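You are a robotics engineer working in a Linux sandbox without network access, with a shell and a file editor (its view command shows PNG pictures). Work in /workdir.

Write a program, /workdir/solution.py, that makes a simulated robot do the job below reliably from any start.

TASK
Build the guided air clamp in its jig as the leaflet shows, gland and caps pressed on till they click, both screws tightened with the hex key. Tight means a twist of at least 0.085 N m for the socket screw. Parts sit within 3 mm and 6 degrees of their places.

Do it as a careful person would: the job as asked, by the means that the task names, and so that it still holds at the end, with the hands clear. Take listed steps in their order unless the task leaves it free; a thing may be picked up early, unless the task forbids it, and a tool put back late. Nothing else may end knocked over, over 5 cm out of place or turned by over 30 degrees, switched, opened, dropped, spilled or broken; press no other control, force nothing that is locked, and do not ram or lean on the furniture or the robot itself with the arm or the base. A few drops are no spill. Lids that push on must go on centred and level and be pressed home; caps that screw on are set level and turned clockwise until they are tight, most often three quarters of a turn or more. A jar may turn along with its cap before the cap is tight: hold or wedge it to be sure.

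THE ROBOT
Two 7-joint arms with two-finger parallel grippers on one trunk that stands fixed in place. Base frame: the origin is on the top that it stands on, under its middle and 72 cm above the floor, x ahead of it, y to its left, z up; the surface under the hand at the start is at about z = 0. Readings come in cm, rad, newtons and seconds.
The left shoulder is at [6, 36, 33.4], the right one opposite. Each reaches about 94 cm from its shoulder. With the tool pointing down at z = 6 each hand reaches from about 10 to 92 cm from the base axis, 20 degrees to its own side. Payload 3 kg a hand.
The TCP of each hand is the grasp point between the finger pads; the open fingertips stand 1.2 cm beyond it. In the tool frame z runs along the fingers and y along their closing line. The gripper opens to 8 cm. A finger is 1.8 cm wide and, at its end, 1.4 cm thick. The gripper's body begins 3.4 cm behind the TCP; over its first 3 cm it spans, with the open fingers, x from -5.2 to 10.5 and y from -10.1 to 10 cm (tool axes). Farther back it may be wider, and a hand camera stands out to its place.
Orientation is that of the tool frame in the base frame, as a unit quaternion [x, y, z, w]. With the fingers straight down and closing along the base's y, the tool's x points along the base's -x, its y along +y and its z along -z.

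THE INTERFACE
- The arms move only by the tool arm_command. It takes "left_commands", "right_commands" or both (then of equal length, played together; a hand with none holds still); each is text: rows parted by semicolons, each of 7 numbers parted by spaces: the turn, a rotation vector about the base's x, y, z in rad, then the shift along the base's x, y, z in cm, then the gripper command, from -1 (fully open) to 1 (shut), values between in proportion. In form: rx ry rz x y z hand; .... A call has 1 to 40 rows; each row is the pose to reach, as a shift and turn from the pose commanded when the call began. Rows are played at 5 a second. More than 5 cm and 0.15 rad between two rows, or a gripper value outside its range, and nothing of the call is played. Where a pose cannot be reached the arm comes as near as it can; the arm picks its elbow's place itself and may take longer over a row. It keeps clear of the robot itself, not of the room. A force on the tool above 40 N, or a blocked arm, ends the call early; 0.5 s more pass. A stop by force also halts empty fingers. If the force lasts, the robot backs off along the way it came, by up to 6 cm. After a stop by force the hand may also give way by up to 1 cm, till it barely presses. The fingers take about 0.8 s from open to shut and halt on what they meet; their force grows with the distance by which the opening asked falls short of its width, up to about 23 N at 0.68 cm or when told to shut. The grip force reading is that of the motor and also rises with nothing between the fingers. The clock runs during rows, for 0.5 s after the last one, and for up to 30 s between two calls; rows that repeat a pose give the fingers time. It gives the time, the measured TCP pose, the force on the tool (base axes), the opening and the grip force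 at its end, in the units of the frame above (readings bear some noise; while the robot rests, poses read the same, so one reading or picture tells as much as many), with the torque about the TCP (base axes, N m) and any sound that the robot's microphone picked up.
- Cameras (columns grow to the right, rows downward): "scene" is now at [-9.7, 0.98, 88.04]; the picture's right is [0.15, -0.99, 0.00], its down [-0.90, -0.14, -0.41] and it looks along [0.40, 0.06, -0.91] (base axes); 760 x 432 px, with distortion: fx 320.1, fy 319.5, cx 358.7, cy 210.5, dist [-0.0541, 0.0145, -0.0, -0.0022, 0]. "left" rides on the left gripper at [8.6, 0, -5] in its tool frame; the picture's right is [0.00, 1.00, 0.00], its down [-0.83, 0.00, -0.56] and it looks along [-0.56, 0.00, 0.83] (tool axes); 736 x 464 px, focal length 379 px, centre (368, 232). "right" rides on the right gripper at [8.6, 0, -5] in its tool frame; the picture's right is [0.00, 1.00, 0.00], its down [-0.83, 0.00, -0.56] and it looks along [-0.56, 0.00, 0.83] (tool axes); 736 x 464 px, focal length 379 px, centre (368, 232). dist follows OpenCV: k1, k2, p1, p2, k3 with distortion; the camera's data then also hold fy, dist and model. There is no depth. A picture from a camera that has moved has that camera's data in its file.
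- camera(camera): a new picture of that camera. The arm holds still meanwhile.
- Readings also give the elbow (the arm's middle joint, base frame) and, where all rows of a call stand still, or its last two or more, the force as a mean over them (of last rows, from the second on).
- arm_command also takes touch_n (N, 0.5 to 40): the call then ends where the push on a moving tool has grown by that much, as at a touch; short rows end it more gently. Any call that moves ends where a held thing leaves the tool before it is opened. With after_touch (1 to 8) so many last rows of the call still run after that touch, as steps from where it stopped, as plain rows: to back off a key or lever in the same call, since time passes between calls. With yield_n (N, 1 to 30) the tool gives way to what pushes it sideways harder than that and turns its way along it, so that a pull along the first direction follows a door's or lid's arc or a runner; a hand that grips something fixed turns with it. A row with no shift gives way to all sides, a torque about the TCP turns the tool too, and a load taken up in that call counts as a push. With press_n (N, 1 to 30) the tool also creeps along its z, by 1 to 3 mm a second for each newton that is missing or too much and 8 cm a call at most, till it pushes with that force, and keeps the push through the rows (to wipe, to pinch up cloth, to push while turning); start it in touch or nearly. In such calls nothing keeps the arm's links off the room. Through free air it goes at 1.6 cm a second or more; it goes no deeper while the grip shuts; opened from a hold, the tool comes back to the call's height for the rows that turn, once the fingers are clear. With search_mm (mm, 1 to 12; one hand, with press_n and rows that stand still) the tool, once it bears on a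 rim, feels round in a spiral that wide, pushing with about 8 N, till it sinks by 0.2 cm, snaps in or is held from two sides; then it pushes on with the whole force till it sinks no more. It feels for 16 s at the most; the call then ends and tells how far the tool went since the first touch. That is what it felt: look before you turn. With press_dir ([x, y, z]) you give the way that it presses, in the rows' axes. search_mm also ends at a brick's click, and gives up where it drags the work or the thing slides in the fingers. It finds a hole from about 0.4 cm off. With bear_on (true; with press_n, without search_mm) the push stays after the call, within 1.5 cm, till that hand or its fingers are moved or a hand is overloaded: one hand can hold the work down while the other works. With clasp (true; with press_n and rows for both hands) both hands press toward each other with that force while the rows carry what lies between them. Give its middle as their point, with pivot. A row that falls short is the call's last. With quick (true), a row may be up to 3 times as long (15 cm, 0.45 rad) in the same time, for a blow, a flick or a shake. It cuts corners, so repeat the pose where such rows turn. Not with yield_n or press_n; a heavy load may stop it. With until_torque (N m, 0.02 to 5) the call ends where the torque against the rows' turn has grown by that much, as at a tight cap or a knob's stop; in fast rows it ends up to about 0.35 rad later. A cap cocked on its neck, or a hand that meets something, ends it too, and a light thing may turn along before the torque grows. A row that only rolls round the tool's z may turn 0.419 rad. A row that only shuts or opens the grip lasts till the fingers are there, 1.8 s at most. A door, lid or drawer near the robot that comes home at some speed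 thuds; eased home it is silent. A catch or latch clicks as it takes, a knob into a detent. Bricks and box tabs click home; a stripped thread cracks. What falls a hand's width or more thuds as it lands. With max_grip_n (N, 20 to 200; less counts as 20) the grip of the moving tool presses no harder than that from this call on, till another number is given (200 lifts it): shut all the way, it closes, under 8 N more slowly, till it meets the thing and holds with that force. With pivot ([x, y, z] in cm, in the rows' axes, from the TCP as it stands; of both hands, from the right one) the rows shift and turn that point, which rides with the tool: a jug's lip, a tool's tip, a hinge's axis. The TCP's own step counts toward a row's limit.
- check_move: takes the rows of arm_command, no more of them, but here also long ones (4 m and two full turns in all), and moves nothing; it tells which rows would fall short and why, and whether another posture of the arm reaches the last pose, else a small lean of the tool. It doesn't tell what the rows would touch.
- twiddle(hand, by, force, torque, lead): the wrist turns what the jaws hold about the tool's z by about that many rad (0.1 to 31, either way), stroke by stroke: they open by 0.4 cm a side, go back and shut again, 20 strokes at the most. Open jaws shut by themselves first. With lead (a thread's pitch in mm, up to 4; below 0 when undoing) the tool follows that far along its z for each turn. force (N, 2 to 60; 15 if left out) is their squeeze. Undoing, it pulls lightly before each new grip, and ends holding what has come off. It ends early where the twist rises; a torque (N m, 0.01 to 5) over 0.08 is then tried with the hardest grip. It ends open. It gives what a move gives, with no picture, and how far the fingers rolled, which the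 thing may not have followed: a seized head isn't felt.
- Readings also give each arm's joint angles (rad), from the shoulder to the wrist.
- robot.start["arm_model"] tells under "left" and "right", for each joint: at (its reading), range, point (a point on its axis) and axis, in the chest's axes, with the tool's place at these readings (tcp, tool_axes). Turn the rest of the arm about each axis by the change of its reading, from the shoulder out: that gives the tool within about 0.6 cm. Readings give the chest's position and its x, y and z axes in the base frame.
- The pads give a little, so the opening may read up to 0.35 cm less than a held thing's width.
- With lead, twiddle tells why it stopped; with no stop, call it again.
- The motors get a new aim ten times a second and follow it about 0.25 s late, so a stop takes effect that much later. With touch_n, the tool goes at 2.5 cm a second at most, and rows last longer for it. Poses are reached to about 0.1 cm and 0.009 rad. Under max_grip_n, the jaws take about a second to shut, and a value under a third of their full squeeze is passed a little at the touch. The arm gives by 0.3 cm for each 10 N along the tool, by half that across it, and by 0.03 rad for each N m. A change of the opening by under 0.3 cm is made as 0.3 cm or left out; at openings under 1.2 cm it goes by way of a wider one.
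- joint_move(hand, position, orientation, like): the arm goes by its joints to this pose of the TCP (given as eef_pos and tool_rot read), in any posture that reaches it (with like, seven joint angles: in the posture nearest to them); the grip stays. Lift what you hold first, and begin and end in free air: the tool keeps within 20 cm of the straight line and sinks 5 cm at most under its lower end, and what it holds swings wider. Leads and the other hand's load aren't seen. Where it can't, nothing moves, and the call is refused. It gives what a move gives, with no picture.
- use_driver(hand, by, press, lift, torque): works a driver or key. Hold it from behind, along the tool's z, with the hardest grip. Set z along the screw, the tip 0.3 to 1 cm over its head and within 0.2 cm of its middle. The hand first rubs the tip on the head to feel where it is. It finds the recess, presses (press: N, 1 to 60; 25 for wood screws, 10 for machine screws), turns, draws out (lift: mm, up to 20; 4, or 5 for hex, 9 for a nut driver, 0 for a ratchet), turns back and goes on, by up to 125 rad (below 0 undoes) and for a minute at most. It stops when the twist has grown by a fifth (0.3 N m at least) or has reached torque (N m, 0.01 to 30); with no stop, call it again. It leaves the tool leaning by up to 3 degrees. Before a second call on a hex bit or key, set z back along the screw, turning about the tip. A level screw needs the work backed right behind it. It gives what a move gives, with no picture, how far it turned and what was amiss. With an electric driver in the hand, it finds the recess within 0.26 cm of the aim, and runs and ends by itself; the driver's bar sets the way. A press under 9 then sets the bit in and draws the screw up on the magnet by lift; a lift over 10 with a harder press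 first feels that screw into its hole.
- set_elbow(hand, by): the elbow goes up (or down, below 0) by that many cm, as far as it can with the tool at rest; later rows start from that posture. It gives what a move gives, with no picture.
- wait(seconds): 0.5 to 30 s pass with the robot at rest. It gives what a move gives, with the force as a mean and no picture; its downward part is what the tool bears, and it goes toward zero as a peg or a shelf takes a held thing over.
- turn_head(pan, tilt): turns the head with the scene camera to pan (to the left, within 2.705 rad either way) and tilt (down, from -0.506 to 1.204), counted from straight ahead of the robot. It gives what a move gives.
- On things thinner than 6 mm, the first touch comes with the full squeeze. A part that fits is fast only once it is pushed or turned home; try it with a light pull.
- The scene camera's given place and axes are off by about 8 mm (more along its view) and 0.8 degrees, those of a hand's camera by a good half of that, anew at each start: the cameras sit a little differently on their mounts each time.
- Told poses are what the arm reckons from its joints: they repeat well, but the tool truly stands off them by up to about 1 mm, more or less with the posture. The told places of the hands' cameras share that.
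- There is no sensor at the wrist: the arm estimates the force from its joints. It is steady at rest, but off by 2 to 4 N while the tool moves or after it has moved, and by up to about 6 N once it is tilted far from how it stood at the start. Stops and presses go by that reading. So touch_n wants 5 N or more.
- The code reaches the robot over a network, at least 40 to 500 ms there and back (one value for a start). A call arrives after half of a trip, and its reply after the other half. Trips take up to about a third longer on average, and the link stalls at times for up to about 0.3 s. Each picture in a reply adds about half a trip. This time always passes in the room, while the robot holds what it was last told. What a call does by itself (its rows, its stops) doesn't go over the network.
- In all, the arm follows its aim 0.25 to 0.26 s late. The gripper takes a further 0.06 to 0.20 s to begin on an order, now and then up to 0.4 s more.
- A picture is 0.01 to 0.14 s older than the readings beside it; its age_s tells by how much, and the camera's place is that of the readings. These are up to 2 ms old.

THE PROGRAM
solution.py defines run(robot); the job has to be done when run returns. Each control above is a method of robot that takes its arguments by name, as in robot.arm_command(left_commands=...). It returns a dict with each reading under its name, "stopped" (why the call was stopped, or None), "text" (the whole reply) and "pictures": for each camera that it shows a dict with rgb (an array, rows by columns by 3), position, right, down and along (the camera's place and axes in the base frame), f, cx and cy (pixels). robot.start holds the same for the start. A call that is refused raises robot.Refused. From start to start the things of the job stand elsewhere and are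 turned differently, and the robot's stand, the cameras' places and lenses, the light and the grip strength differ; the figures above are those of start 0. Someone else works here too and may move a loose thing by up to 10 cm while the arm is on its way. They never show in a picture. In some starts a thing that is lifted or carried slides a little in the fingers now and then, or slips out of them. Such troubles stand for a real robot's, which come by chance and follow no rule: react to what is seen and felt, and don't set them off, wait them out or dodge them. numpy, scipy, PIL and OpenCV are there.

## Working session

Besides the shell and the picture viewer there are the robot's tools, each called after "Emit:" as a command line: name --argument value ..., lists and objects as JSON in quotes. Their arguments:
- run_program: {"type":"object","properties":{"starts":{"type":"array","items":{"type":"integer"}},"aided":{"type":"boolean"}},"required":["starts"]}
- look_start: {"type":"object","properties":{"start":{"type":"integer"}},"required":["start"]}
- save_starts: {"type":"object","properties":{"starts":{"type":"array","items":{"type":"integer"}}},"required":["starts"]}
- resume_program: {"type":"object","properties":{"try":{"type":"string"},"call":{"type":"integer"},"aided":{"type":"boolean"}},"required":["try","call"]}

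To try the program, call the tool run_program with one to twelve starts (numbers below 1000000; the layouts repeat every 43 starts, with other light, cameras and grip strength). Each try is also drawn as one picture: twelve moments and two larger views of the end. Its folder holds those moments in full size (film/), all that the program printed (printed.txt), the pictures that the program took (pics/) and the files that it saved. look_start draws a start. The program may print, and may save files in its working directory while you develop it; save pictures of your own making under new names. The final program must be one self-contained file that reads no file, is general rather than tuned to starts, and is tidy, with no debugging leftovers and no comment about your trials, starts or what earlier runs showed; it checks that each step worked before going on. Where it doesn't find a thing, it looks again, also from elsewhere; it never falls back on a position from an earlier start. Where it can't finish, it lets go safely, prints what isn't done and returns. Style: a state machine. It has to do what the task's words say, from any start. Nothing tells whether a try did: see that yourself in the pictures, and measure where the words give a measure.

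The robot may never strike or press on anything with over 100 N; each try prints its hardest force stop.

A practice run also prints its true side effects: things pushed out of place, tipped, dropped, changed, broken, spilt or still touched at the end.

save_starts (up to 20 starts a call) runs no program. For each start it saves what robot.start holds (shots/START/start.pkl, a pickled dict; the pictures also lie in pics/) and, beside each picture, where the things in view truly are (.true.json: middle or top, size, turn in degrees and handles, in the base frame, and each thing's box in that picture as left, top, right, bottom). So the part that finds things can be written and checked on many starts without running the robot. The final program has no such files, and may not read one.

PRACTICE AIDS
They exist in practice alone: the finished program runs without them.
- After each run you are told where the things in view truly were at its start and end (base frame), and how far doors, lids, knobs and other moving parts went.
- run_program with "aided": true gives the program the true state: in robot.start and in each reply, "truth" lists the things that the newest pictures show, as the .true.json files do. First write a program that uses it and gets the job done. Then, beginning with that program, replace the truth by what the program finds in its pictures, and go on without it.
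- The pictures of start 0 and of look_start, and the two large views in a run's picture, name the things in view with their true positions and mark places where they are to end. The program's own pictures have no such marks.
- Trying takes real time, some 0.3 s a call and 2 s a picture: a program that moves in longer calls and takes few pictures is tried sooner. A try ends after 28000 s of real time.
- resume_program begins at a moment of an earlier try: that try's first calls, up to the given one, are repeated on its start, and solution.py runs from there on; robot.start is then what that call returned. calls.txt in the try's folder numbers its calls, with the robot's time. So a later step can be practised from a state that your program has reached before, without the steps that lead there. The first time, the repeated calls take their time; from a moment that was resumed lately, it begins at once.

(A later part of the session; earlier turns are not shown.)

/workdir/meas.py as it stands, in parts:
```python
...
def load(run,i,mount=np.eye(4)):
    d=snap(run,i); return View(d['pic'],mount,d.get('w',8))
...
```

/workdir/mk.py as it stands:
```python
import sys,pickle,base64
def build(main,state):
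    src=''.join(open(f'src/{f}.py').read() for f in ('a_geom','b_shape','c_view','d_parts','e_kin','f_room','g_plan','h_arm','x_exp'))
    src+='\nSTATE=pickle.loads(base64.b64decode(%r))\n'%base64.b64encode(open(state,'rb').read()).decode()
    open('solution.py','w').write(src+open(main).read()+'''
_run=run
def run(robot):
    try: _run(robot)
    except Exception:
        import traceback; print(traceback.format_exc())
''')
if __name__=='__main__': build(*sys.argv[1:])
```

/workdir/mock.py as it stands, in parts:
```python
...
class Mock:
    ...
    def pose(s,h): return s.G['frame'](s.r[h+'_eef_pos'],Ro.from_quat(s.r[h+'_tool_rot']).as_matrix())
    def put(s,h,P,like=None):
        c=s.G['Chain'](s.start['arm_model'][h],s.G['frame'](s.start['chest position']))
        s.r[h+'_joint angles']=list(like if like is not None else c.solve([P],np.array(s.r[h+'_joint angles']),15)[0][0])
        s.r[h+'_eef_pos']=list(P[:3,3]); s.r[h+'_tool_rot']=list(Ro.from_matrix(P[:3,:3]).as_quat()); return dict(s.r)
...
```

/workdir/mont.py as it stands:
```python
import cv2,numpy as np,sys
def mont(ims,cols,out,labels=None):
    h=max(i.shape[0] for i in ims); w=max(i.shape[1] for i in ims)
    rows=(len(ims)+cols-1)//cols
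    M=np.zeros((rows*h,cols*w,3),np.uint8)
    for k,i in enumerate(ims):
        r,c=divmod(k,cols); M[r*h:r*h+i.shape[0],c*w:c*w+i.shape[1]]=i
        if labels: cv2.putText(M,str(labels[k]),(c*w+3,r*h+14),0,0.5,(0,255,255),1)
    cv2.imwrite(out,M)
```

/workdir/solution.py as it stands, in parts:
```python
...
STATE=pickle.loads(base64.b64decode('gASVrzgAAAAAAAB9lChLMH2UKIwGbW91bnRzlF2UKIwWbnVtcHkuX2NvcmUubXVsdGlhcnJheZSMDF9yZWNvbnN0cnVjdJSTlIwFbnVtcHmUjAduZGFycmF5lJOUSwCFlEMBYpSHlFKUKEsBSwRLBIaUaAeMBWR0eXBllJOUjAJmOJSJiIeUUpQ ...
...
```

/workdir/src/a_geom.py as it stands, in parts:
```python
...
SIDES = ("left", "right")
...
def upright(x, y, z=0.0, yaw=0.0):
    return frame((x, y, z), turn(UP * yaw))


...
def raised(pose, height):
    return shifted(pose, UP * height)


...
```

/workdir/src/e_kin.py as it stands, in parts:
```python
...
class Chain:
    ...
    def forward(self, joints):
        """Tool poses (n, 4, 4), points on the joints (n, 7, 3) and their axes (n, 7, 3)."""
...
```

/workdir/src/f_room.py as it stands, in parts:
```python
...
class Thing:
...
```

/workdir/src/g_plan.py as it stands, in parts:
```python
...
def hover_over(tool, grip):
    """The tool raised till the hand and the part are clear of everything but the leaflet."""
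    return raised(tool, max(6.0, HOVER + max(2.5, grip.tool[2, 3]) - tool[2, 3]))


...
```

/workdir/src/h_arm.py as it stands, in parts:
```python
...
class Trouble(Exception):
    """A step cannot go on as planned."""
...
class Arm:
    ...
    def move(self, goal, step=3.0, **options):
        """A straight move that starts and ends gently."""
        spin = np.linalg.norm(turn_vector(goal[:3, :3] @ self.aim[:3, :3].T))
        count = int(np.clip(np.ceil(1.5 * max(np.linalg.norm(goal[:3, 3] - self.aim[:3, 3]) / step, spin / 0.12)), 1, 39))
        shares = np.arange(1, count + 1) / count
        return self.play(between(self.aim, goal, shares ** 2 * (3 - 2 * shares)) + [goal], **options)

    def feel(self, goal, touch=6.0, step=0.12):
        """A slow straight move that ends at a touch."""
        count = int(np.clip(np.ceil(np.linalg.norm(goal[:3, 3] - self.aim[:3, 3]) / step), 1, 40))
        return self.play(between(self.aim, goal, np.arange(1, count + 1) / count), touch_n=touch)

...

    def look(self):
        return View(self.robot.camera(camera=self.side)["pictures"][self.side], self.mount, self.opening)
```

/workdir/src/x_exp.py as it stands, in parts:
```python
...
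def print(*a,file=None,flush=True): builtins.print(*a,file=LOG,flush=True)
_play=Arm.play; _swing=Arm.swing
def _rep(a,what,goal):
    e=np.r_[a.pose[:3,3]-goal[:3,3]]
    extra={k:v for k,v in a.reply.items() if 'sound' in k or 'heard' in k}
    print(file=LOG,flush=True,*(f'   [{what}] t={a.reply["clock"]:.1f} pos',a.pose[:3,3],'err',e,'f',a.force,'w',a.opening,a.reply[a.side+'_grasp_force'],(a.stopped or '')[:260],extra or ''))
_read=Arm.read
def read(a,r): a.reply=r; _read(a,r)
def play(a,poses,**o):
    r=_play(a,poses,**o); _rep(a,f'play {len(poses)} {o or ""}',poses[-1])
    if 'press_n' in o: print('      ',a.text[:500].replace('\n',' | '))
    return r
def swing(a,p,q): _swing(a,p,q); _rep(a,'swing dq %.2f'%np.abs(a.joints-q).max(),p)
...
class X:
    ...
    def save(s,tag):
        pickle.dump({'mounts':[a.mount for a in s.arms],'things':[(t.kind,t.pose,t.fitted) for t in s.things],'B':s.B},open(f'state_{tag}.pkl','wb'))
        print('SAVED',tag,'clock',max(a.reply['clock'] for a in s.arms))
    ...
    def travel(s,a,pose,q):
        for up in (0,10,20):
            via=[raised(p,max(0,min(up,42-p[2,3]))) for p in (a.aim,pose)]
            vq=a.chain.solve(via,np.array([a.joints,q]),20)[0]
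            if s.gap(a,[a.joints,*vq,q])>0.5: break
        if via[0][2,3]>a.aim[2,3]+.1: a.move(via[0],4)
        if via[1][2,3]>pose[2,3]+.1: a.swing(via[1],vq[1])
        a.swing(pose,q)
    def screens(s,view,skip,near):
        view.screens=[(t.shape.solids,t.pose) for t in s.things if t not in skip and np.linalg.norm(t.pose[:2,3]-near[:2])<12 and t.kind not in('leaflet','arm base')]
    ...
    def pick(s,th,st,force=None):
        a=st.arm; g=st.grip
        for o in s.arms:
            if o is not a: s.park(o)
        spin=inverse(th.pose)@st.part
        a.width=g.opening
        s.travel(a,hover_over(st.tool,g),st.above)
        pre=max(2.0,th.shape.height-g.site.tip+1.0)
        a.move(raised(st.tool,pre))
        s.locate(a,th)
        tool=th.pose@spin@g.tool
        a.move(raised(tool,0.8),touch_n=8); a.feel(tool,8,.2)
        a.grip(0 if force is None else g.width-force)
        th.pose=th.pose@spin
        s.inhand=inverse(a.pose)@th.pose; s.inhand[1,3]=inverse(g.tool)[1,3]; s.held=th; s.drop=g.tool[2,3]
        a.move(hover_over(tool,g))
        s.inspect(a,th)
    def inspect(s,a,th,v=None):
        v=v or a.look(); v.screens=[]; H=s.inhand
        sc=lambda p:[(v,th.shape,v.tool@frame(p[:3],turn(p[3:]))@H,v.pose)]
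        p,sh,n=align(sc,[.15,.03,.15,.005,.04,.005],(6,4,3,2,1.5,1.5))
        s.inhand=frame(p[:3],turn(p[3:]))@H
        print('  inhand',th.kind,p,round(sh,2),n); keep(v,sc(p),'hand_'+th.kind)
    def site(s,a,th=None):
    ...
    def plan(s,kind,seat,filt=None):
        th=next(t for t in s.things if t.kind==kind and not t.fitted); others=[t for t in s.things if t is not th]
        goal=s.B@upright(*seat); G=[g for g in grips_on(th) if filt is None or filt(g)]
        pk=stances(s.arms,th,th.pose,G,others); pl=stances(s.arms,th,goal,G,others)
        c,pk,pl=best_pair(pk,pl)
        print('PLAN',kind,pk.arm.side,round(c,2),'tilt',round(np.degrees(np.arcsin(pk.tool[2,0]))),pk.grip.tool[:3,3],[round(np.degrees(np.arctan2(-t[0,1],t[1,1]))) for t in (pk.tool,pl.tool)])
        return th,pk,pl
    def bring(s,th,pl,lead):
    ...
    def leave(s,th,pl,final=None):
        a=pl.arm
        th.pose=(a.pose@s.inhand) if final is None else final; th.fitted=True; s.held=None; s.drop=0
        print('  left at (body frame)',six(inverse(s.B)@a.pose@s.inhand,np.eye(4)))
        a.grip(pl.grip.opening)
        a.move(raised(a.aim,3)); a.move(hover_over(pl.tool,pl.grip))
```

View /workdir/v/a.png

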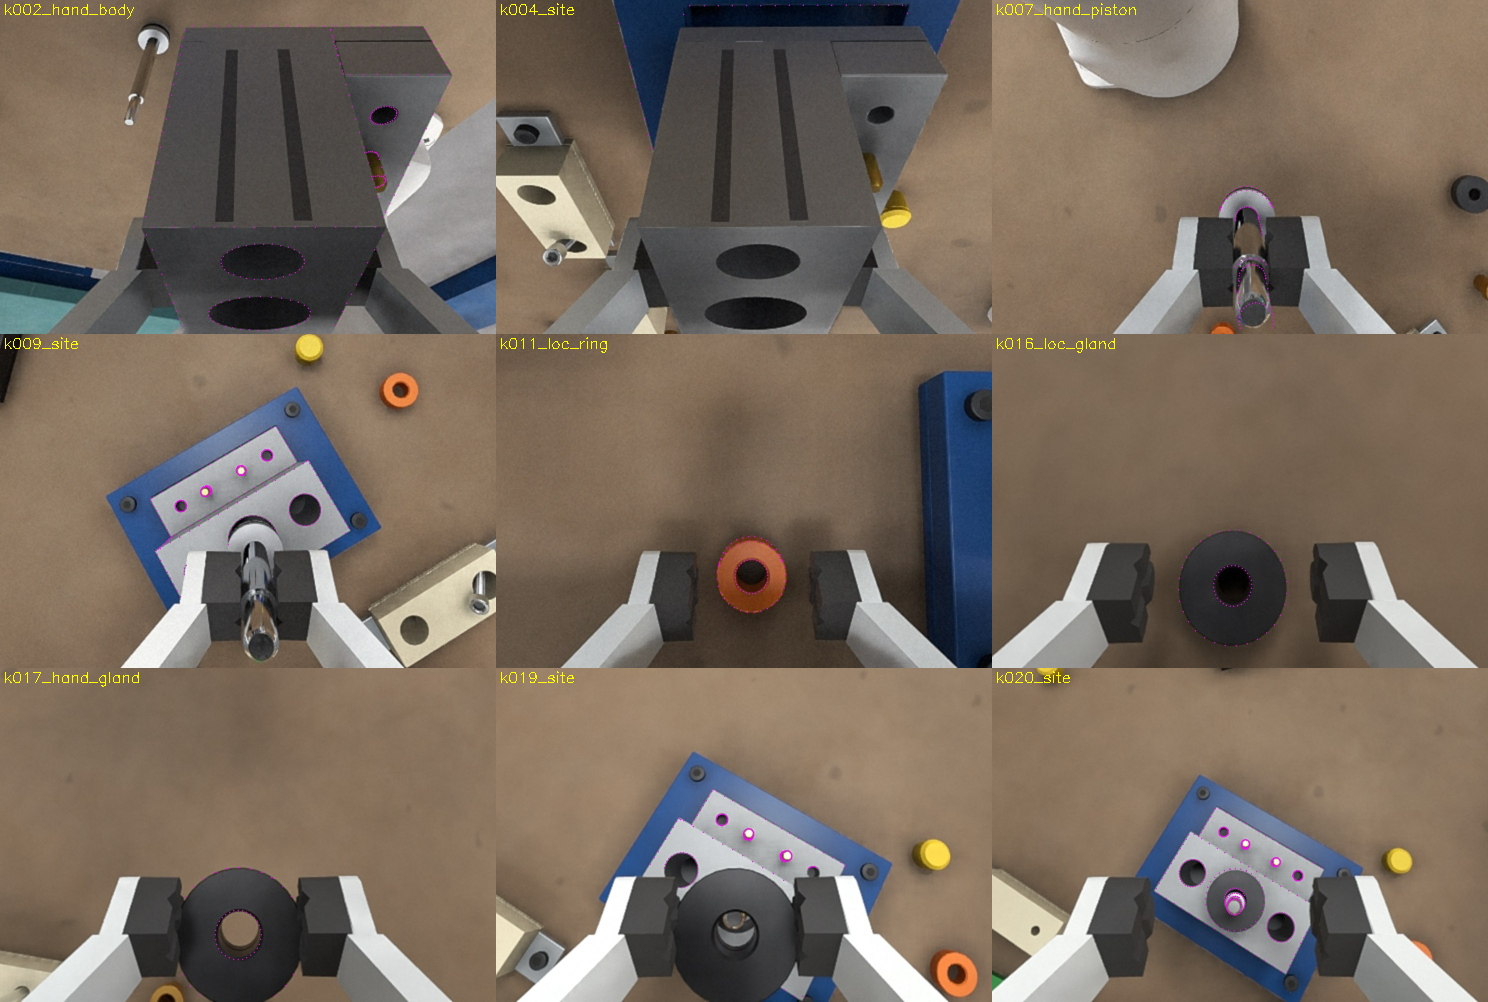

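```bash
cd /workdir; python - <<'EOF'
s=open('/workdir/src/x_exp.py').read()
s=s.replace('''        a.move(hover_over(tool,g))
        s.inspect(a,th)
''','''        if not a.move(hover_over(tool,g)): raise Trouble('dropped')
''')
s=s.replace("    if 'press_n' in o: print('      ',a.text[:500].replace('\\n',' | '))","    if 'press_n' in o: print('      ',{k:v for k,v in a.reply.items() if k not in KEYS and k not in('pictures','truth','text')})")
s=s.replace("_read=Arm.read\n","_read=Arm.read\nKEYS=['stopped','clock','chest position','chest axes','head pan, tilt']+[h+k for h in SIDES for k in ('_eef_pos','_tool_rot','_force','_ft_torque','_gripper_width','_grasp_force','_joint angles','_elbow')]\n")
s=s.replace('''def _rep(a,what,goal):
''','''def _rep(a,what,goal):
    if not (a.stopped or 'heard' in a.reply or 'press' in what or 'touch_n\\': 6' in what or what.startswith('play 3 ') and abs(a.opening-getattr(a,'lw',0))>.2 or np.linalg.norm(a.pose[:3,3]-goal[:3,3])>.2 or VERBOSE[0]): return
    a.lw=a.opening
''').replace("N=[0]\n","N=[0]\nVERBOSE=[0]\n").replace("[:260]","[:95]")
s+='''    def put(s,kind,seat,lead,press=None,filt=None,force=None,over=.4):
        th,pk,pl=s.plan(kind,seat,filt); a=pk.arm
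        s.pick(th,pk,force); tool=s.bring(th,pl,lead)
        a.move(raised(tool,lead+.3))
        if lead<1.8: ok=a.feel(raised(tool,-over))
        else:
            ok=a.feel(raised(tool,lead-1.2))
            if ok: a.feel(raised(tool,-over),8,.2)
        h=a.pose[2,3]-tool[2,3]; print('  height over seat',round(h,2))
        if press: a.play([a.aim]*10,press_n=press,press_dir=[0,0,-1])
        elif h>.3:
            a.play([a.aim]*10,press_n=10,press_dir=[0,0,-1],search_mm=3)
        s.leave(th,pl,s.B@upright(*seat)); s.site(a); s.save(kind+str(round(seat[0])))
'''
open('/workdir/src/x_exp.py','w').write(s)
EOF
cat > e3.py <<'EOF'
def run(robot):
    x=X(robot,STATE)
    for t in x.things:
        if t.kind=='gland': t.pose=x.B@upright(0,1.3,5.1)
        if t.kind=='piston': t.pose=x.B@upright(0,1.3,.8)
    x.things.append(Thing('screw',upright(32.4,23.1))); x.things[-1].fitted=False
    x.put('bush',(3,1.3,4.4),1.6); x.put('bush',(-3,1.3,4.4),1.6)
    x.put('rod',(3,1.3,.8),6.1,over=.8); x.put('rod',(-3,1.3,.8),6.1,over=.8)
    x.put('plate',(0,1.3,9),2.2)
    for i in (0,3,-3): x.put('cap',(i,1.3,10.2),1.0,press=28)
EOF
python mk.py e3.py runs/017_start9/state_gland.pkl;  python mock.py 9; grep -v '^   ' /tmp/mock/log.txt | grep -v 'inhand\|site\|locate\|left at\|height'
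```

```text
clock 261.2
PLAN bush left 0.23 tilt 20 [0.    0.    3.155] [23, -90]
SAVED bush3 clock 30.700000000000006
PLAN bush left 1.33 tilt 40 [0.4   0.    3.218] [125, 60]
SAVED bush-3 clock 58.800000000000004
PLAN rod left 0.17 tilt 20 [0.    0.    7.935] [0, -60]
SAVED rod3 clock 92.2
PLAN rod right 0.16 tilt 20 [0.    0.    7.935] [150, 105]
SAVED rod-3 clock 131.6
PLAN plate left 0.46 tilt 30 [0.    0.    1.639] [121, -90]
SAVED plate0 clock 165.60000000000002
PLAN cap right 0.09 tilt 20 [0.    0.    1.615] [119, 105]
SAVED cap0 clock 197.6
PLAN cap left 0.11 tilt 20 [0.    0.    1.615] [-137, -90]
SAVED cap3 clock 232.59999999999997
PLAN cap left 0.18 tilt 20 [0.    0.    1.615] [-134, -60]
SAVED cap-3 clock 261.2
```

Emit:
resume_program --try "017_start9" --call 78 --aided true

```text
start 9: the program ran to its end; ended at 247 s after 51 calls; force stops 0; side effects: none; picture: runs/018_start9/film.png
truly, at the start (base frame, cm): cylinder body middle [17.9, 21.8, 3.0], turned -61.0 degrees; piston middle [22.2, 33.2, 5.2], turned -67.0 degrees; bumper ring middle [32.4, 23.1, 0.5], turned 151.0 degrees; guide bush middle [43.2, 44.7, 1.3], turned 113.0 degrees; guide rod middle [44.0, 35.5, 5.6], turned -90.0 degrees; guide bush middle [53.8, 41.8, 1.3], turned 155.0 degrees; guide rod middle [44.0, 29.5, 5.6], turned -90.0 degrees; push plate middle [30.9, -33.4, 0.6], turned 121.0 degrees; seal plate middle [49.4, -0.9, 0.4], turned 98.0 degrees; port block middle [15.7, 1.0, 1.5], turned 138.0 degrees; rod gland middle [36.0, 48.7, 0.9], turned 114.0 degrees; lock cap middle [26.9, 19.2, 0.8], turned -166.0 degrees; lock cap middle [27.1, -13.5, 0.8], turned 178.0 degrees; lock cap middle [27.8, -18.4, 0.8], turned -14.0 degrees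; socket screw middle [42.9, -24.6, 1.9], turned 10.0 degrees; socket screw middle [45.2, 20.2, 2.0], turned 112.0 degrees
truly, at the end (base frame, cm): cylinder body middle [33.8, 10.0, 3.8], turned -90.0 degrees; piston middle [35.1, 10.0, 6.8], turned -60.0 degrees; bumper ring middle [32.4, 23.1, 0.5], turned 166.0 degrees; guide bush middle [35.1, 7.0, 6.5], turned 0.0 degrees; guide rod middle [35.1, 7.0, 6.8], turned -150.0 degrees; guide bush middle [35.1, 12.9, 6.5], turned 83.0 degrees; guide rod middle [44.0, 29.5, 5.6], turned -90.0 degrees; push plate middle [30.9, -33.4, 0.6], turned 121.0 degrees; seal plate middle [49.4, -0.9, 0.4], turned 98.0 degrees; port block middle [15.7, 1.0, 1.5], turned 138.0 degrees; rod gland middle [35.1, 10.0, 6.9], turned 139.0 degrees; lock cap middle [26.9, 19.2, 0.8], turned -166.0 degrees; lock cap middle [27.1, -13.5, 0.8], turned 178.0 degrees; lock cap middle [27.8, -18.4, 0.8], turned -14.0 degrees; socket screw middle [42.9, -24.6, 1.9], turned 10.0 degrees; socket screw middle [45.2, 20.2, 2.0], turned 112.0 degrees
```

```bash
cd /workdir; cut -c1-260 runs/018_start9/log.txt; grep -n "" runs/018_start9/calls.txt | tail -22
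```

```text
PLAN bush left 0.23 tilt 20 [0.    0.    3.155] [23, -90]
  locate bush [-0.098 -0.083 -0.005  0.   ] 0.87 101
   [play 3 ] t=160.0 pos [43.1  44.64  3.17] err [-0.002  0.023  0.019] f [ 1.7  0.7 -0.1] w 2.04 39.2  
  inhand bush [ 0.01   0.003  0.045 -0.    -0.014 -0.   ] 0.78 86
  site [-0.006 -0.031  0.127 -0.002  0.002 -0.002] 0.91 294
   [play 20 {'touch_n': 6.0}] t=173.2 pos [35.07  6.99  8.4 ] err [-0.011  0.047  0.385] f [-0.9 -0.6  0.6] w 2.04 38.4 stopped in row 19 (left hand): the force on the tool changed by as much as was asked; the comma 
  height over seat -0.01
  left at (body frame) [ 2.992  1.269  4.517 -0.004 -0.004  0.001]
   [play 3 ] t=174.7 pos [35.08  6.99  8.4 ] err [0.01 0.   0.  ] f [ 0.4 -0.5  0.3] w 3.05 0.0  
  site [-0.012 -0.084  0.082 -0.001  0.001 -0.003] 0.9 294
SAVED bush3 clock 177.8
PLAN bush left 1.33 tilt 40 [0.4   0.    3.218] [125, 60]
  locate bush [-0.014 -0.071 -0.001 -0.   ] 0.71 83
   [play 3 ] t=188.3 pos [53.58 42.09  3.24] err [0.023 0.033 0.023] f [-1.3 -1.6  1.9] w 1.9 39.4  
  inhand bush [ 0.048  0.004  0.086 -0.     0.02  -0.   ] 0.94 67
  site [-0.021 -0.121  0.084 -0.     0.    -0.004] 0.9 249
   [play 20 {'touch_n': 6.0}] t=202.0 pos [35.29 13.33  8.47] err [-0.021  0.02   0.414] f [ 1.1 -0.1  2.5] w 1.9 38.9 stopped in row 19 (left hand): the force on the tool changed by as much as was asked; the comma 
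  height over seat 0.01
  left at (body frame) [-2.876  1.268  4.5   -0.008 -0.001  2.618]
   [play 3 ] t=203.5 pos [35.29 13.32  8.46] err [ 0.   -0.01 -0.01] f [ 1.3 -0.5  1.7] w 3.02 0.0  
  site [-0.014 -0.106  0.043 -0.    -0.    -0.004] 0.84 257
SAVED bush-3 clock 206.5
PLAN rod left 0.17 tilt 20 [0.    0.    7.935] [0, -60]
  locate rod [-0.027 -0.055 -0.     0.   ] 0.7 111
   [play 3 ] t=218.1 pos [43.99 35.43  8.37] err [ 0.017 -0.015  0.035] f [0.4 1.7 0.5] w 0.9 38.9  
  inhand rod [ 0.05   0.003  0.023 -0.    -0.009 -0.   ] 0.78 77
  site [-0.016 -0.091  0.095 -0.001  0.    -0.001] 0.85 285
   [play 13 {'touch_n': 6.0}] t=229.2 pos [35.12  6.87 14.43] err [ 0.031  0.033 -0.011] f [ 0.2 -0.1  0. ] w 0.9 38.8  
   [play 29 {'touch_n': 8}] t=235.3 pos [35.12  6.86  9.58] err [0.031 0.023 0.839] f [-0.2  1.1  1.1] w 0.9 39.2 stopped in row 28 (left hand): the force on the tool changed by as much as was asked; the comma 
  height over seat 0.04
  left at (body frame) [ 3.091  1.283  0.937 -0.004 -0.002  0.526]
   [play 3 ] t=236.8 pos [35.12  6.86  9.57] err [ 0.    0.   -0.01] f [-0.4  1.   0.5] w 1.9 0.1  
  site [-0.025 -0.093  0.048 -0.    -0.    -0.003] 0.82 274
SAVED rod3 clock 240.2
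PLAN rod right 0.16 tilt 20 [0.    0.    7.935] [150, 105]
Traceback (most recent call last):
  File "solution.py", line 798, in run
    try: _run(robot)
         ~~~~^^^^^^^
  File "solution.py", line 792, in run
    x.put('rod',(3,1.3,.8),6.1,over=.8); x.put('rod',(-3,1.3,.8),6.1,over=.8)
                                         ~~~~~^^^^^^^^^^^^^^^^^^^^^^^^^^^^^^^
  File "solution.py", line 772, in put
    s.pick(th,pk,force); tool=s.bring(th,pl,lead)
    ~~~~~~^^^^^^^^^^^^^
  File "solution.py", line 716, in pick
    s.travel(a,hover_over(st.tool,g),st.above)
    ~~~~~~~~^^^^^^^^^^^^^^^^^^^^^^^^^^^^^^^^^^
  File "solution.py", line 700, in travel
    if via[1][2,3]>pose[2,3]+.1: a.swing(via[1],vq[1])
                                 ~~~~~~~^^^^^^^^^^^^^^
  File "solution.py", line 659, in swing
    def swing(a,p,q): _swing(a,p,q); _rep(a,'swing dq %.2f'%np.abs(a.joints-q).max(),p)
                      ~~~~~~^^^^^^^
  File "solution.py", line 632, in swing
    self.read(self.robot.joint_move(hand=self.side, position=pose[:3, 3].tolist(), like=joints.tolist(),
              ~~~~~~~~~~~~~~~~~~~~~^^^^^^^^^^^^^^^^^^^^^^^^^^^^^^^^^^^^^^^^^^^^^^^^^^^^^^^^^^^^^^^^^^^^^
Refused: it found no way there; nothing moved

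107:107 203.5 s arm_command
108:108 204.7 s arm_command
109:109 206.5 s arm_command
110:110 206.7 s camera
111:111 209.9 s joint_move
112:112 212.1 s arm_command
113:113 212.2 s camera
114:114 214.8 s arm_command
115:115 216.4 s arm_command
116:116 218.1 s arm_command
117:117 220.7 s arm_command
118:118 222.8 s joint_move
119:119 224.6 s arm_command
120:120 224.7 s camera
121:121 225.9 s arm_command
122:122 229.2 s arm_command
123:123 235.3 s arm_command
124:124 236.8 s arm_command
125:125 238.0 s arm_command
126:126 240.2 s arm_command
127:127 240.4 s camera
128:128 247.0 s joint_move
```

```bash
cd /workdir; python - <<'EOF'
s=open('/workdir/src/h_arm.py').read()
s=s.replace('''    def look(self):''','''    def glide(self, pose, joints):
        """Follows the straight line in joint space, in pieces that are nearly straight for the tool too."""
        for pieces in (1, 2, 3, 4):
            path = np.linspace(self.joints, joints, 8 * pieces + 1)
            tools = self.chain.forward(path)[0]
            tracks = [tools[8 * k:8 * k + 9, :3, 3] for k in range(pieces)]
            if all(np.linalg.norm(track - np.linspace(track[0], track[-1], 9), axis=1).max() < 16
                   and track[:, 2].min() > track[::8, 2].min() - 4 for track in tracks):
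                break
        for k in range(8, 8 * pieces, 8):
            self.swing(tools[k], path[k])
        self.swing(pose, joints)

    def look(self):''')
open('/workdir/src/h_arm.py','w').write(s)
s=open('/workdir/src/x_exp.py').read()
s=s.replace("a.swing(via[1],vq[1])","a.glide(via[1],vq[1])").replace("        a.swing(pose,q)\n","        a.glide(pose,q)\n")
open('/workdir/src/x_exp.py','w').write(s)
EOF
cat > e3.py <<'EOF'
def run(robot):
    x=X(robot,STATE)
    x.put('rod',(-3,1.3,.8),6.1,over=.8)
    x.put('plate',(0,1.3,9),2.2)
    for i in (0,3,-3): x.put('cap',(i,1.3,10.2),1.0,press=28)
EOF
python mk.py e3.py runs/018_start9/state_rod3.pkl;  python mock.py 9; grep -v '^   ' /tmp/mock/log.txt | grep -v 'inhand\|site\|locate\|left at\|height' | tail -2
```

```text
clock 201.99999999999994
PLAN cap left 0.18 tilt 20 [0.    0.    1.615] [-134, -60]
SAVED cap-3 clock 201.99999999999994
```

Emit:
resume_program --try "018_start9" --call 128 --aided true

```text
start 9: the program ran to its end; ended at 465 s after 104 calls; force stops 0; side effects: none; picture: runs/019_start9/film.png
truly, at the start (base frame, cm): cylinder body middle [17.9, 21.8, 3.0], turned -61.0 degrees; piston middle [22.2, 33.2, 5.2], turned -67.0 degrees; bumper ring middle [32.4, 23.1, 0.5], turned 151.0 degrees; guide bush middle [43.2, 44.7, 1.3], turned 113.0 degrees; guide rod middle [44.0, 35.5, 5.6], turned -90.0 degrees; guide bush middle [53.8, 41.8, 1.3], turned 155.0 degrees; guide rod middle [44.0, 29.5, 5.6], turned -90.0 degrees; push plate middle [30.9, -33.4, 0.6], turned 121.0 degrees; seal plate middle [49.4, -0.9, 0.4], turned 98.0 degrees; port block middle [15.7, 1.0, 1.5], turned 138.0 degrees; rod gland middle [36.0, 48.7, 0.9], turned 114.0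 degrees; lock cap middle [26.9, 19.2, 0.8], turned -166.0 degrees; lock cap middle [27.1, -13.5, 0.8], turned 178.0 degrees; lock cap middle [27.8, -18.4, 0.8], turned -14.0 degrees; socket screw middle [42.9, -24.6, 1.9], turned 10.0 degrees; socket screw middle [45.2, 20.2, 2.0], turned 112.0 degrees
truly, at the end (base frame, cm): cylinder body middle [33.7, 10.0, 3.8], turned -90.0 degrees; bumper ring middle [32.4, 23.1, 0.5], turned 166.0 degrees; guide bush middle [35.0, 7.0, 6.5], turned -3.0 degrees; guide bush middle [35.0, 12.9, 6.5], turned 77.0 degrees; push plate middle [35.0, 10.0, 10.4], turned -91.0 degrees; seal plate middle [49.4, -0.9, 0.4], turned 98.0 degrees; port block middle [15.7, 1.0, 1.5], turned 138.0 degrees; rod gland middle [35.0, 10.0, 6.9], turned 139.0 degrees; lock cap middle [35.0, 10.0, 11.8], turned 180.0 degrees; lock cap middle [34.9, 7.0, 11.8], turned -135.0 degrees; lock cap middle [35.1, 12.9, 11.8], turned 58.0 degrees; socket screw middle [42.9, -24.6, 1.9], turned 10.0 degrees; socket screw middle [45.2, 20.2, 2.0], turned 112.0 degrees; leaflet middle [64.3, 10.5, 13.3], turned -95.0 degrees; tee handle hex key middle [44.0, -17.0, 7.5], turned -90.0 degrees
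```

```bash
cd /workdir; cut -c1-260 runs/019_start9/log.txt; tail -1 runs/019_start9/calls.txt
```

```text
PLAN rod right 0.16 tilt 20 [0.    0.    7.935] [150, 105]
  locate rod [ 0.119 -0.012 -0.001 -0.   ] 0.58 111
   [play 3 ] t=265.5 pos [44.18 29.47  8.35] err [ 0.061 -0.018  0.015] f [ 1.3 -1.  -0.9] w 0.92 39.2  
  inhand rod [ 0.022  0.013  0.012 -0.003 -0.012 -0.001] 0.91 78
  site [ 0.037 -0.095  0.064  0.    -0.    -0.002] 0.91 291
   [play 13 {'touch_n': 6.0}] t=276.6 pos [35.09 12.83 14.36] err [-0.018 -0.031 -0.053] f [ 2.2 -1.4 -1.2] w 0.92 39.3  
   [play 29 {'touch_n': 8}] t=283.0 pos [35.1  12.9   9.54] err [-0.008  0.039  0.827] f [ 1.   0.  -1.5] w 0.92 39.0 stopped in row 29 (right hand): the force on the tool changed by as much as was asked; the comm 
  height over seat 0.03
  left at (body frame) [-2.959  1.342  0.892 -0.003  0.002 -2.877]
   [play 3 ] t=284.4 pos [35.1  12.9   9.53] err [ 0.    0.   -0.01] f [ 1.1 -0.1 -2.4] w 1.93 0.0  
  site [ 0.037 -0.063  0.035  0.    -0.    -0.002] 0.88 272
SAVED rod-3 clock 287.9
PLAN plate left 0.46 tilt 30 [0.    0.    1.639] [121, -90]
  locate plate [-0.046 -0.078 -0.016  0.002] 1.0 141
   [play 3 ] t=314.0 pos [ 30.87 -33.52   1.61] err [ 0.016 -0.042 -0.013] f [-1.   0.2  1.7] w 2.97 38.6  
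  inhand plate [-0.002  0.011 -0.041 -0.     0.001  0.   ] 0.96 103
  site [-0.045 -0.102  0.002 -0.001 -0.    -0.001] 0.83 83
   [play 13 {'touch_n': 6.0}] t=325.2 pos [35.09  9.95 13.47] err [ 0.063 -0.007  1.194] f [-0.5  0.9 -2.1] w 2.97 39.0 stopped in row 6 (left hand): the force on the tool changed by as much as was asked; the comman 
  height over seat 2.19
   [play 10 {'press_n': 10, 'press_dir': [0, 0, -1], 'search_mm': 3}] t=344.0 pos [34.89  9.95 11.42] err [-0.2   0.   -2.05] f [1.6 5.9 5.3] w 2.97 38.8  
       {'left_mean force': [-0.85, 1.34, 5.28], 'right_mean force': [3.08, 0.56, -1.6], "left joints allow a turn about the tool's z of": [3.316, -2.443], 'the left tool went since the first touch': [-0.15, -0.02, 0.0]}
  left at (body frame) [ 0.115  1.123  9.147  0.004 -0.005 -0.011]
   [play 3 ] t=345.9 pos [34.88  9.96 11.42] err [-0.01  0.01  0.  ] f [-0.8  1.6 -2. ] w 3.86 0.1  
   [play 3 ] t=347.1 pos [34.78  9.95 14.14] err [-0.11  0.   -0.28] f [-0.4 -0.1 -1.7] w 3.86 0.1  
   [play 5 ] t=348.8 pos [34.95  9.96 20.28] err [-0.13 -0.03 -0.22] f [-1.1 -0.2 -0.5] w 3.86 0.2  
  site [-0.108 -0.141  0.048 -0.001  0.001 -0.003] 0.83 246
SAVED plate0 clock 348.8
PLAN cap right 0.09 tilt 20 [0.    0.    1.615] [119, 105]
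  locate cap [ 0.053 -0.066  0.001  0.   ] 0.9 88
   [play 3 ] t=372.3 pos [26.98 19.12  1.61] err [ 0.027 -0.014 -0.006] f [ 3.3 -1.1 -0.6] w 1.68 38.9  
  inhand cap [-0.04  -0.003  0.039  0.     0.003  0.   ] 0.94 66
  site [-0.084 -0.153  0.037 -0.001  0.001 -0.   ] 0.79 160
   [play 15 {'touch_n': 6.0}] t=382.2 pos [35.02  9.83 12.76] err [0.004 0.043 0.583] f [ 2.  -0.3 -0.4] w 1.68 38.7 stopped in row 12 (right hand): the force on the tool changed by as much as was asked; the comm 
  height over seat 0.18
   [play 10 {'press_n': 28, 'press_dir': [0, 0, -1]}] t=384.9 pos [35.07  9.96 12.61] err [ 0.05  0.13 -0.15] f [-1.4 -7.8 27.3] w 1.68 39.0  {'heard': 'snap'}
       {'left_mean force': [-1.62, 0.01, -0.02], 'right_mean force': [-1.66, -7.36, 24.55], "right joints allow a turn about the tool's z of": [3.142, -3.316], 'heard': 'snap'}
  left at (body frame) [-0.027  1.278 10.268 -0.002  0.002 -2.883]
   [play 3 ] t=387.2 pos [35.08  9.95 12.63] err [ 0.01 -0.01  0.02] f [ 1.9  0.2 -1.3] w 2.66 0.0  
   [play 3 ] t=388.4 pos [35.    9.78 14.34] err [-0.07 -0.18 -1.27] f [ 1.5  1.  -1.4] w 2.66 0.1  
  site [-0.056 -0.091  0.037  0.     0.    -0.001] 0.81 291
SAVED cap0 clock 390.1
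PLAN cap left 0.11 tilt 20 [0.    0.    1.615] [-137, -90]
  locate cap [ 0.023 -0.008  0.004 -0.   ] 0.83 89
   [play 3 ] t=417.4 pos [ 27.17 -13.51   1.63] err [ 0.047 -0.002  0.011] f [-1.4  0.1 -0.5] w 1.71 38.8  
  inhand cap [ 0.018  0.006  0.024 -0.     0.009 -0.   ] 0.95 66
  site [-0.123 -0.096  0.073 -0.     0.    -0.003] 0.83 221
   [play 15 {'touch_n': 6.0}] t=427.8 pos [34.99  6.87 12.77] err [ 0.032 -0.026  0.584] f [0.1 0.4 0.2] w 1.71 39.3 stopped in row 13 (left hand): the force on the tool changed by as much as was asked; the comma 
  height over seat 0.18
   [play 10 {'press_n': 28, 'press_dir': [0, 0, -1]}] t=430.5 pos [35.08  6.74 12.58] err [ 0.09 -0.13 -0.19] f [-1.7  5.7 26.8] w 1.71 38.9  {'heard': 'snap'}
       {'left_mean force': [-2.39, 5.61, 24.54], 'right_mean force': [1.86, -1.55, -0.61], "left joints allow a turn about the tool's z of": [3.142, -2.618], 'heard': 'snap'}
  left at (body frame) [ 3.264  1.291 10.269  0.001 -0.007 -0.   ]
   [play 3 ] t=432.7 pos [35.08  6.78 12.61] err [0.   0.04 0.03] f [-0.9 -0.4 -1.2] w 2.72 0.1  
   [play 3 ] t=434.0 pos [34.94  6.89 14.47] err [-0.14  0.15 -1.11] f [-0.1  1.2 -0.6] w 2.72 0.0  
  site [-0.112 -0.133  0.056 -0.     0.001 -0.004] 0.88 242
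SAVED cap3 clock 435.6
PLAN cap left 0.18 tilt 20 [0.    0.    1.615] [-134, -60]
  locate cap [-0.029 -0.035  0.005 -0.   ] 0.9 89
   [play 3 ] t=445.9 pos [ 27.83 -18.44   1.7 ] err [ 0.059 -0.005  0.08 ] f [-0.7  0.   1.1] w 1.68 38.4  
  inhand cap [-0.033  0.004  0.069  0.     0.008  0.   ] 0.94 66
  site [-0.093 -0.127  0.097 -0.001  0.    -0.005] 0.85 329
   [play 15 {'touch_n': 6.0}] t=457.0 pos [35.08 12.86 12.82] err [ 0.113 -0.035  0.461] f [-1.   1.2  1.8] w 1.65 38.2 stopped in row 15 (left hand): the force on the tool changed by as much as was asked; the comma 
  height over seat 0.06
   [play 10 {'press_n': 28, 'press_dir': [0, 0, -1]}] t=459.6 pos [35.18 12.77 12.65] err [ 0.1  -0.09 -0.17] f [-2.5  3.7 27. ] w 1.65 39.0  {'heard': 'snap'}
       {'left_mean force': [-3.26, 4.75, 24.36], 'right_mean force': [1.51, -1.62, -0.35], "left joints allow a turn about the tool's z of": [3.316, -2.269], 'heard': 'snap'}
  left at (body frame) [-2.74   1.444 10.186  0.003 -0.006  0.527]
   [play 3 ] t=461.9 pos [35.17 12.79 12.68] err [-0.01  0.02  0.03] f [ 0.9 -0.7 -1. ] w 2.66 0.0  
   [play 3 ] t=463.2 pos [34.95 12.94 14.65] err [-0.23  0.17 -1.  ] f [-0.6 -0.1 -1.5] w 2.66 0.1  
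  site [-0.076 -0.116  0.073 -0.001  0.    -0.003] 0.93 314
SAVED cap-3 clock 464.6
232 464.7 s camera
```

```bash
cd /workdir; ls runs/007_start2 runs/009_start2 runs/005_start0 | tr '\n' ' ' | cut -c1-1500; echo; python - <<'EOF'
import pickle,glob
for r in ('005_start0','007_start2','009_start2'):
    for f in sorted(glob.glob(f'runs/{r}/snap*.pkl')):
        d=pickle.load(open(f,'rb')); print(r,f[-7:-4],d.get('tag'),d.get('side',d.get('hand')),list(d.keys()) if f.endswith('001.pkl') else '')
EOF
```

```text
runs/005_start0: calls.txt film film.png pics printed.txt snap001.pkl snap001.png snap002.pkl snap002.png snap003.pkl snap003.png snap004.pkl snap004.png snap005.pkl snap005.png snap006.pkl snap006.png snap007.pkl snap007.png snap008.pkl snap008.png snap009.pkl snap009.png solution.py  runs/007_start2: calls.txt film film.png pics printed.txt snap001.pkl snap001.png snap002.pkl snap002.png snap003.pkl snap003.png snap004.pkl snap004.png snap005.pkl snap005.png snap006.pkl snap006.png snap007.pkl snap007.png snap008.pkl snap008.png snap009.pkl snap009.png solution.py  runs/009_start2: calls.txt film film.png pics printed.txt solution.py 

005_start0 001 None right ['pic', 'read', 'hand']
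005_start0 002 None right 
005_start0 003 None right 
005_start0 004 None right 
005_start0 005 None right 
005_start0 006 None right 
005_start0 007 None right 
005_start0 008 None right 
005_start0 009 None right 
007_start2 001 None left ['pic', 'read', 'hand']
007_start2 002 None left 
007_start2 003 None left 
007_start2 004 None left 
007_start2 005 None right 
007_start2 006 None left 
007_start2 007 None left 
007_start2 008 None right 
007_start2 009 None right 
```

```bash
cd /workdir; python -c "
import cv2
from mont import mont
ims=[cv2.resize(cv2.imread(f'runs/007_start2/snap{i:03d}.png'),None,fx=.6,fy=.6) for i in range(1,10)]
mont(ims,3,'v/a.png',range(1,10))"; tail -25 runs/007_start2/solution.py
```

```text
    # photograph the right hand with the left camera
    P=np.array([38,-10,28.])
    b.go('right',P,DOWN)
    def camR(yaw,el):  # camera looks horizontally toward yaw, el down
        return rz(yaw)@ry(-(np.radians(55.85)-el))@DOWN
    b.go('left',[40,22,36],rz(-1.57)@DOWN)
    b.look('left',P+[0,0,5],camR(-1.57,0.0),30); print(b.pose('left'),b.pose('right'))
    b.go('right',P,rz(0.8)@DOWN); b.snap('left')
    b.go('right',P,rz(1.57)@DOWN); b.snap('left')
    b.go('right',P,rz(1.57)@DOWN,g=1); robot.wait(seconds=1); b.last=robot.wait(seconds=1); b.snap('left'); b.snap('right'); print(b.last['text'])
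    b.go('right',P,DOWN,g=-1); b.go('right',P,rz(-1.57)@DOWN); b.snap('left')
    b.go('right',P,DOWN); b.go('right',P+[0,0,-3],rx(1.0)@DOWN); b.snap('left')
    b.go('right',P,DOWN)
    # grip the seal plate across
    c=np.array([23,-16,0.35]); R=rz(np.radians(30))@DOWN
    b.go('right',[c[0],c[1],15],R); b.go('right',[c[0],c[1],1.35],R,g=0.0); print(b.last['text'])
    b.snap('right')
    for w in (3.0,2.7,2.35,2.0,1.7,0):
        b.go('right',[c[0],c[1],1.35],R,g=1-w/4); b.last=robot.wait(seconds=1); print(w,b.last['right_gripper_width'],b.last['right_grasp_force'],b.last['right_force'])
    b.snap('right')
    b.go('right',[c[0],c[1],1.35],R,g=0.0)
    b.go('right',[c[0],c[1],0.5],R,touch_n=6); print(b.last['text'])
    b.go('right',[c[0],c[1],15],R)
    print(robot.check_move(right_commands='0 0 0 -10 -20 -10 0')['text'])
    print(robot.check_move(right_commands='0 0 0 -10 -20 -10 0').keys())
```

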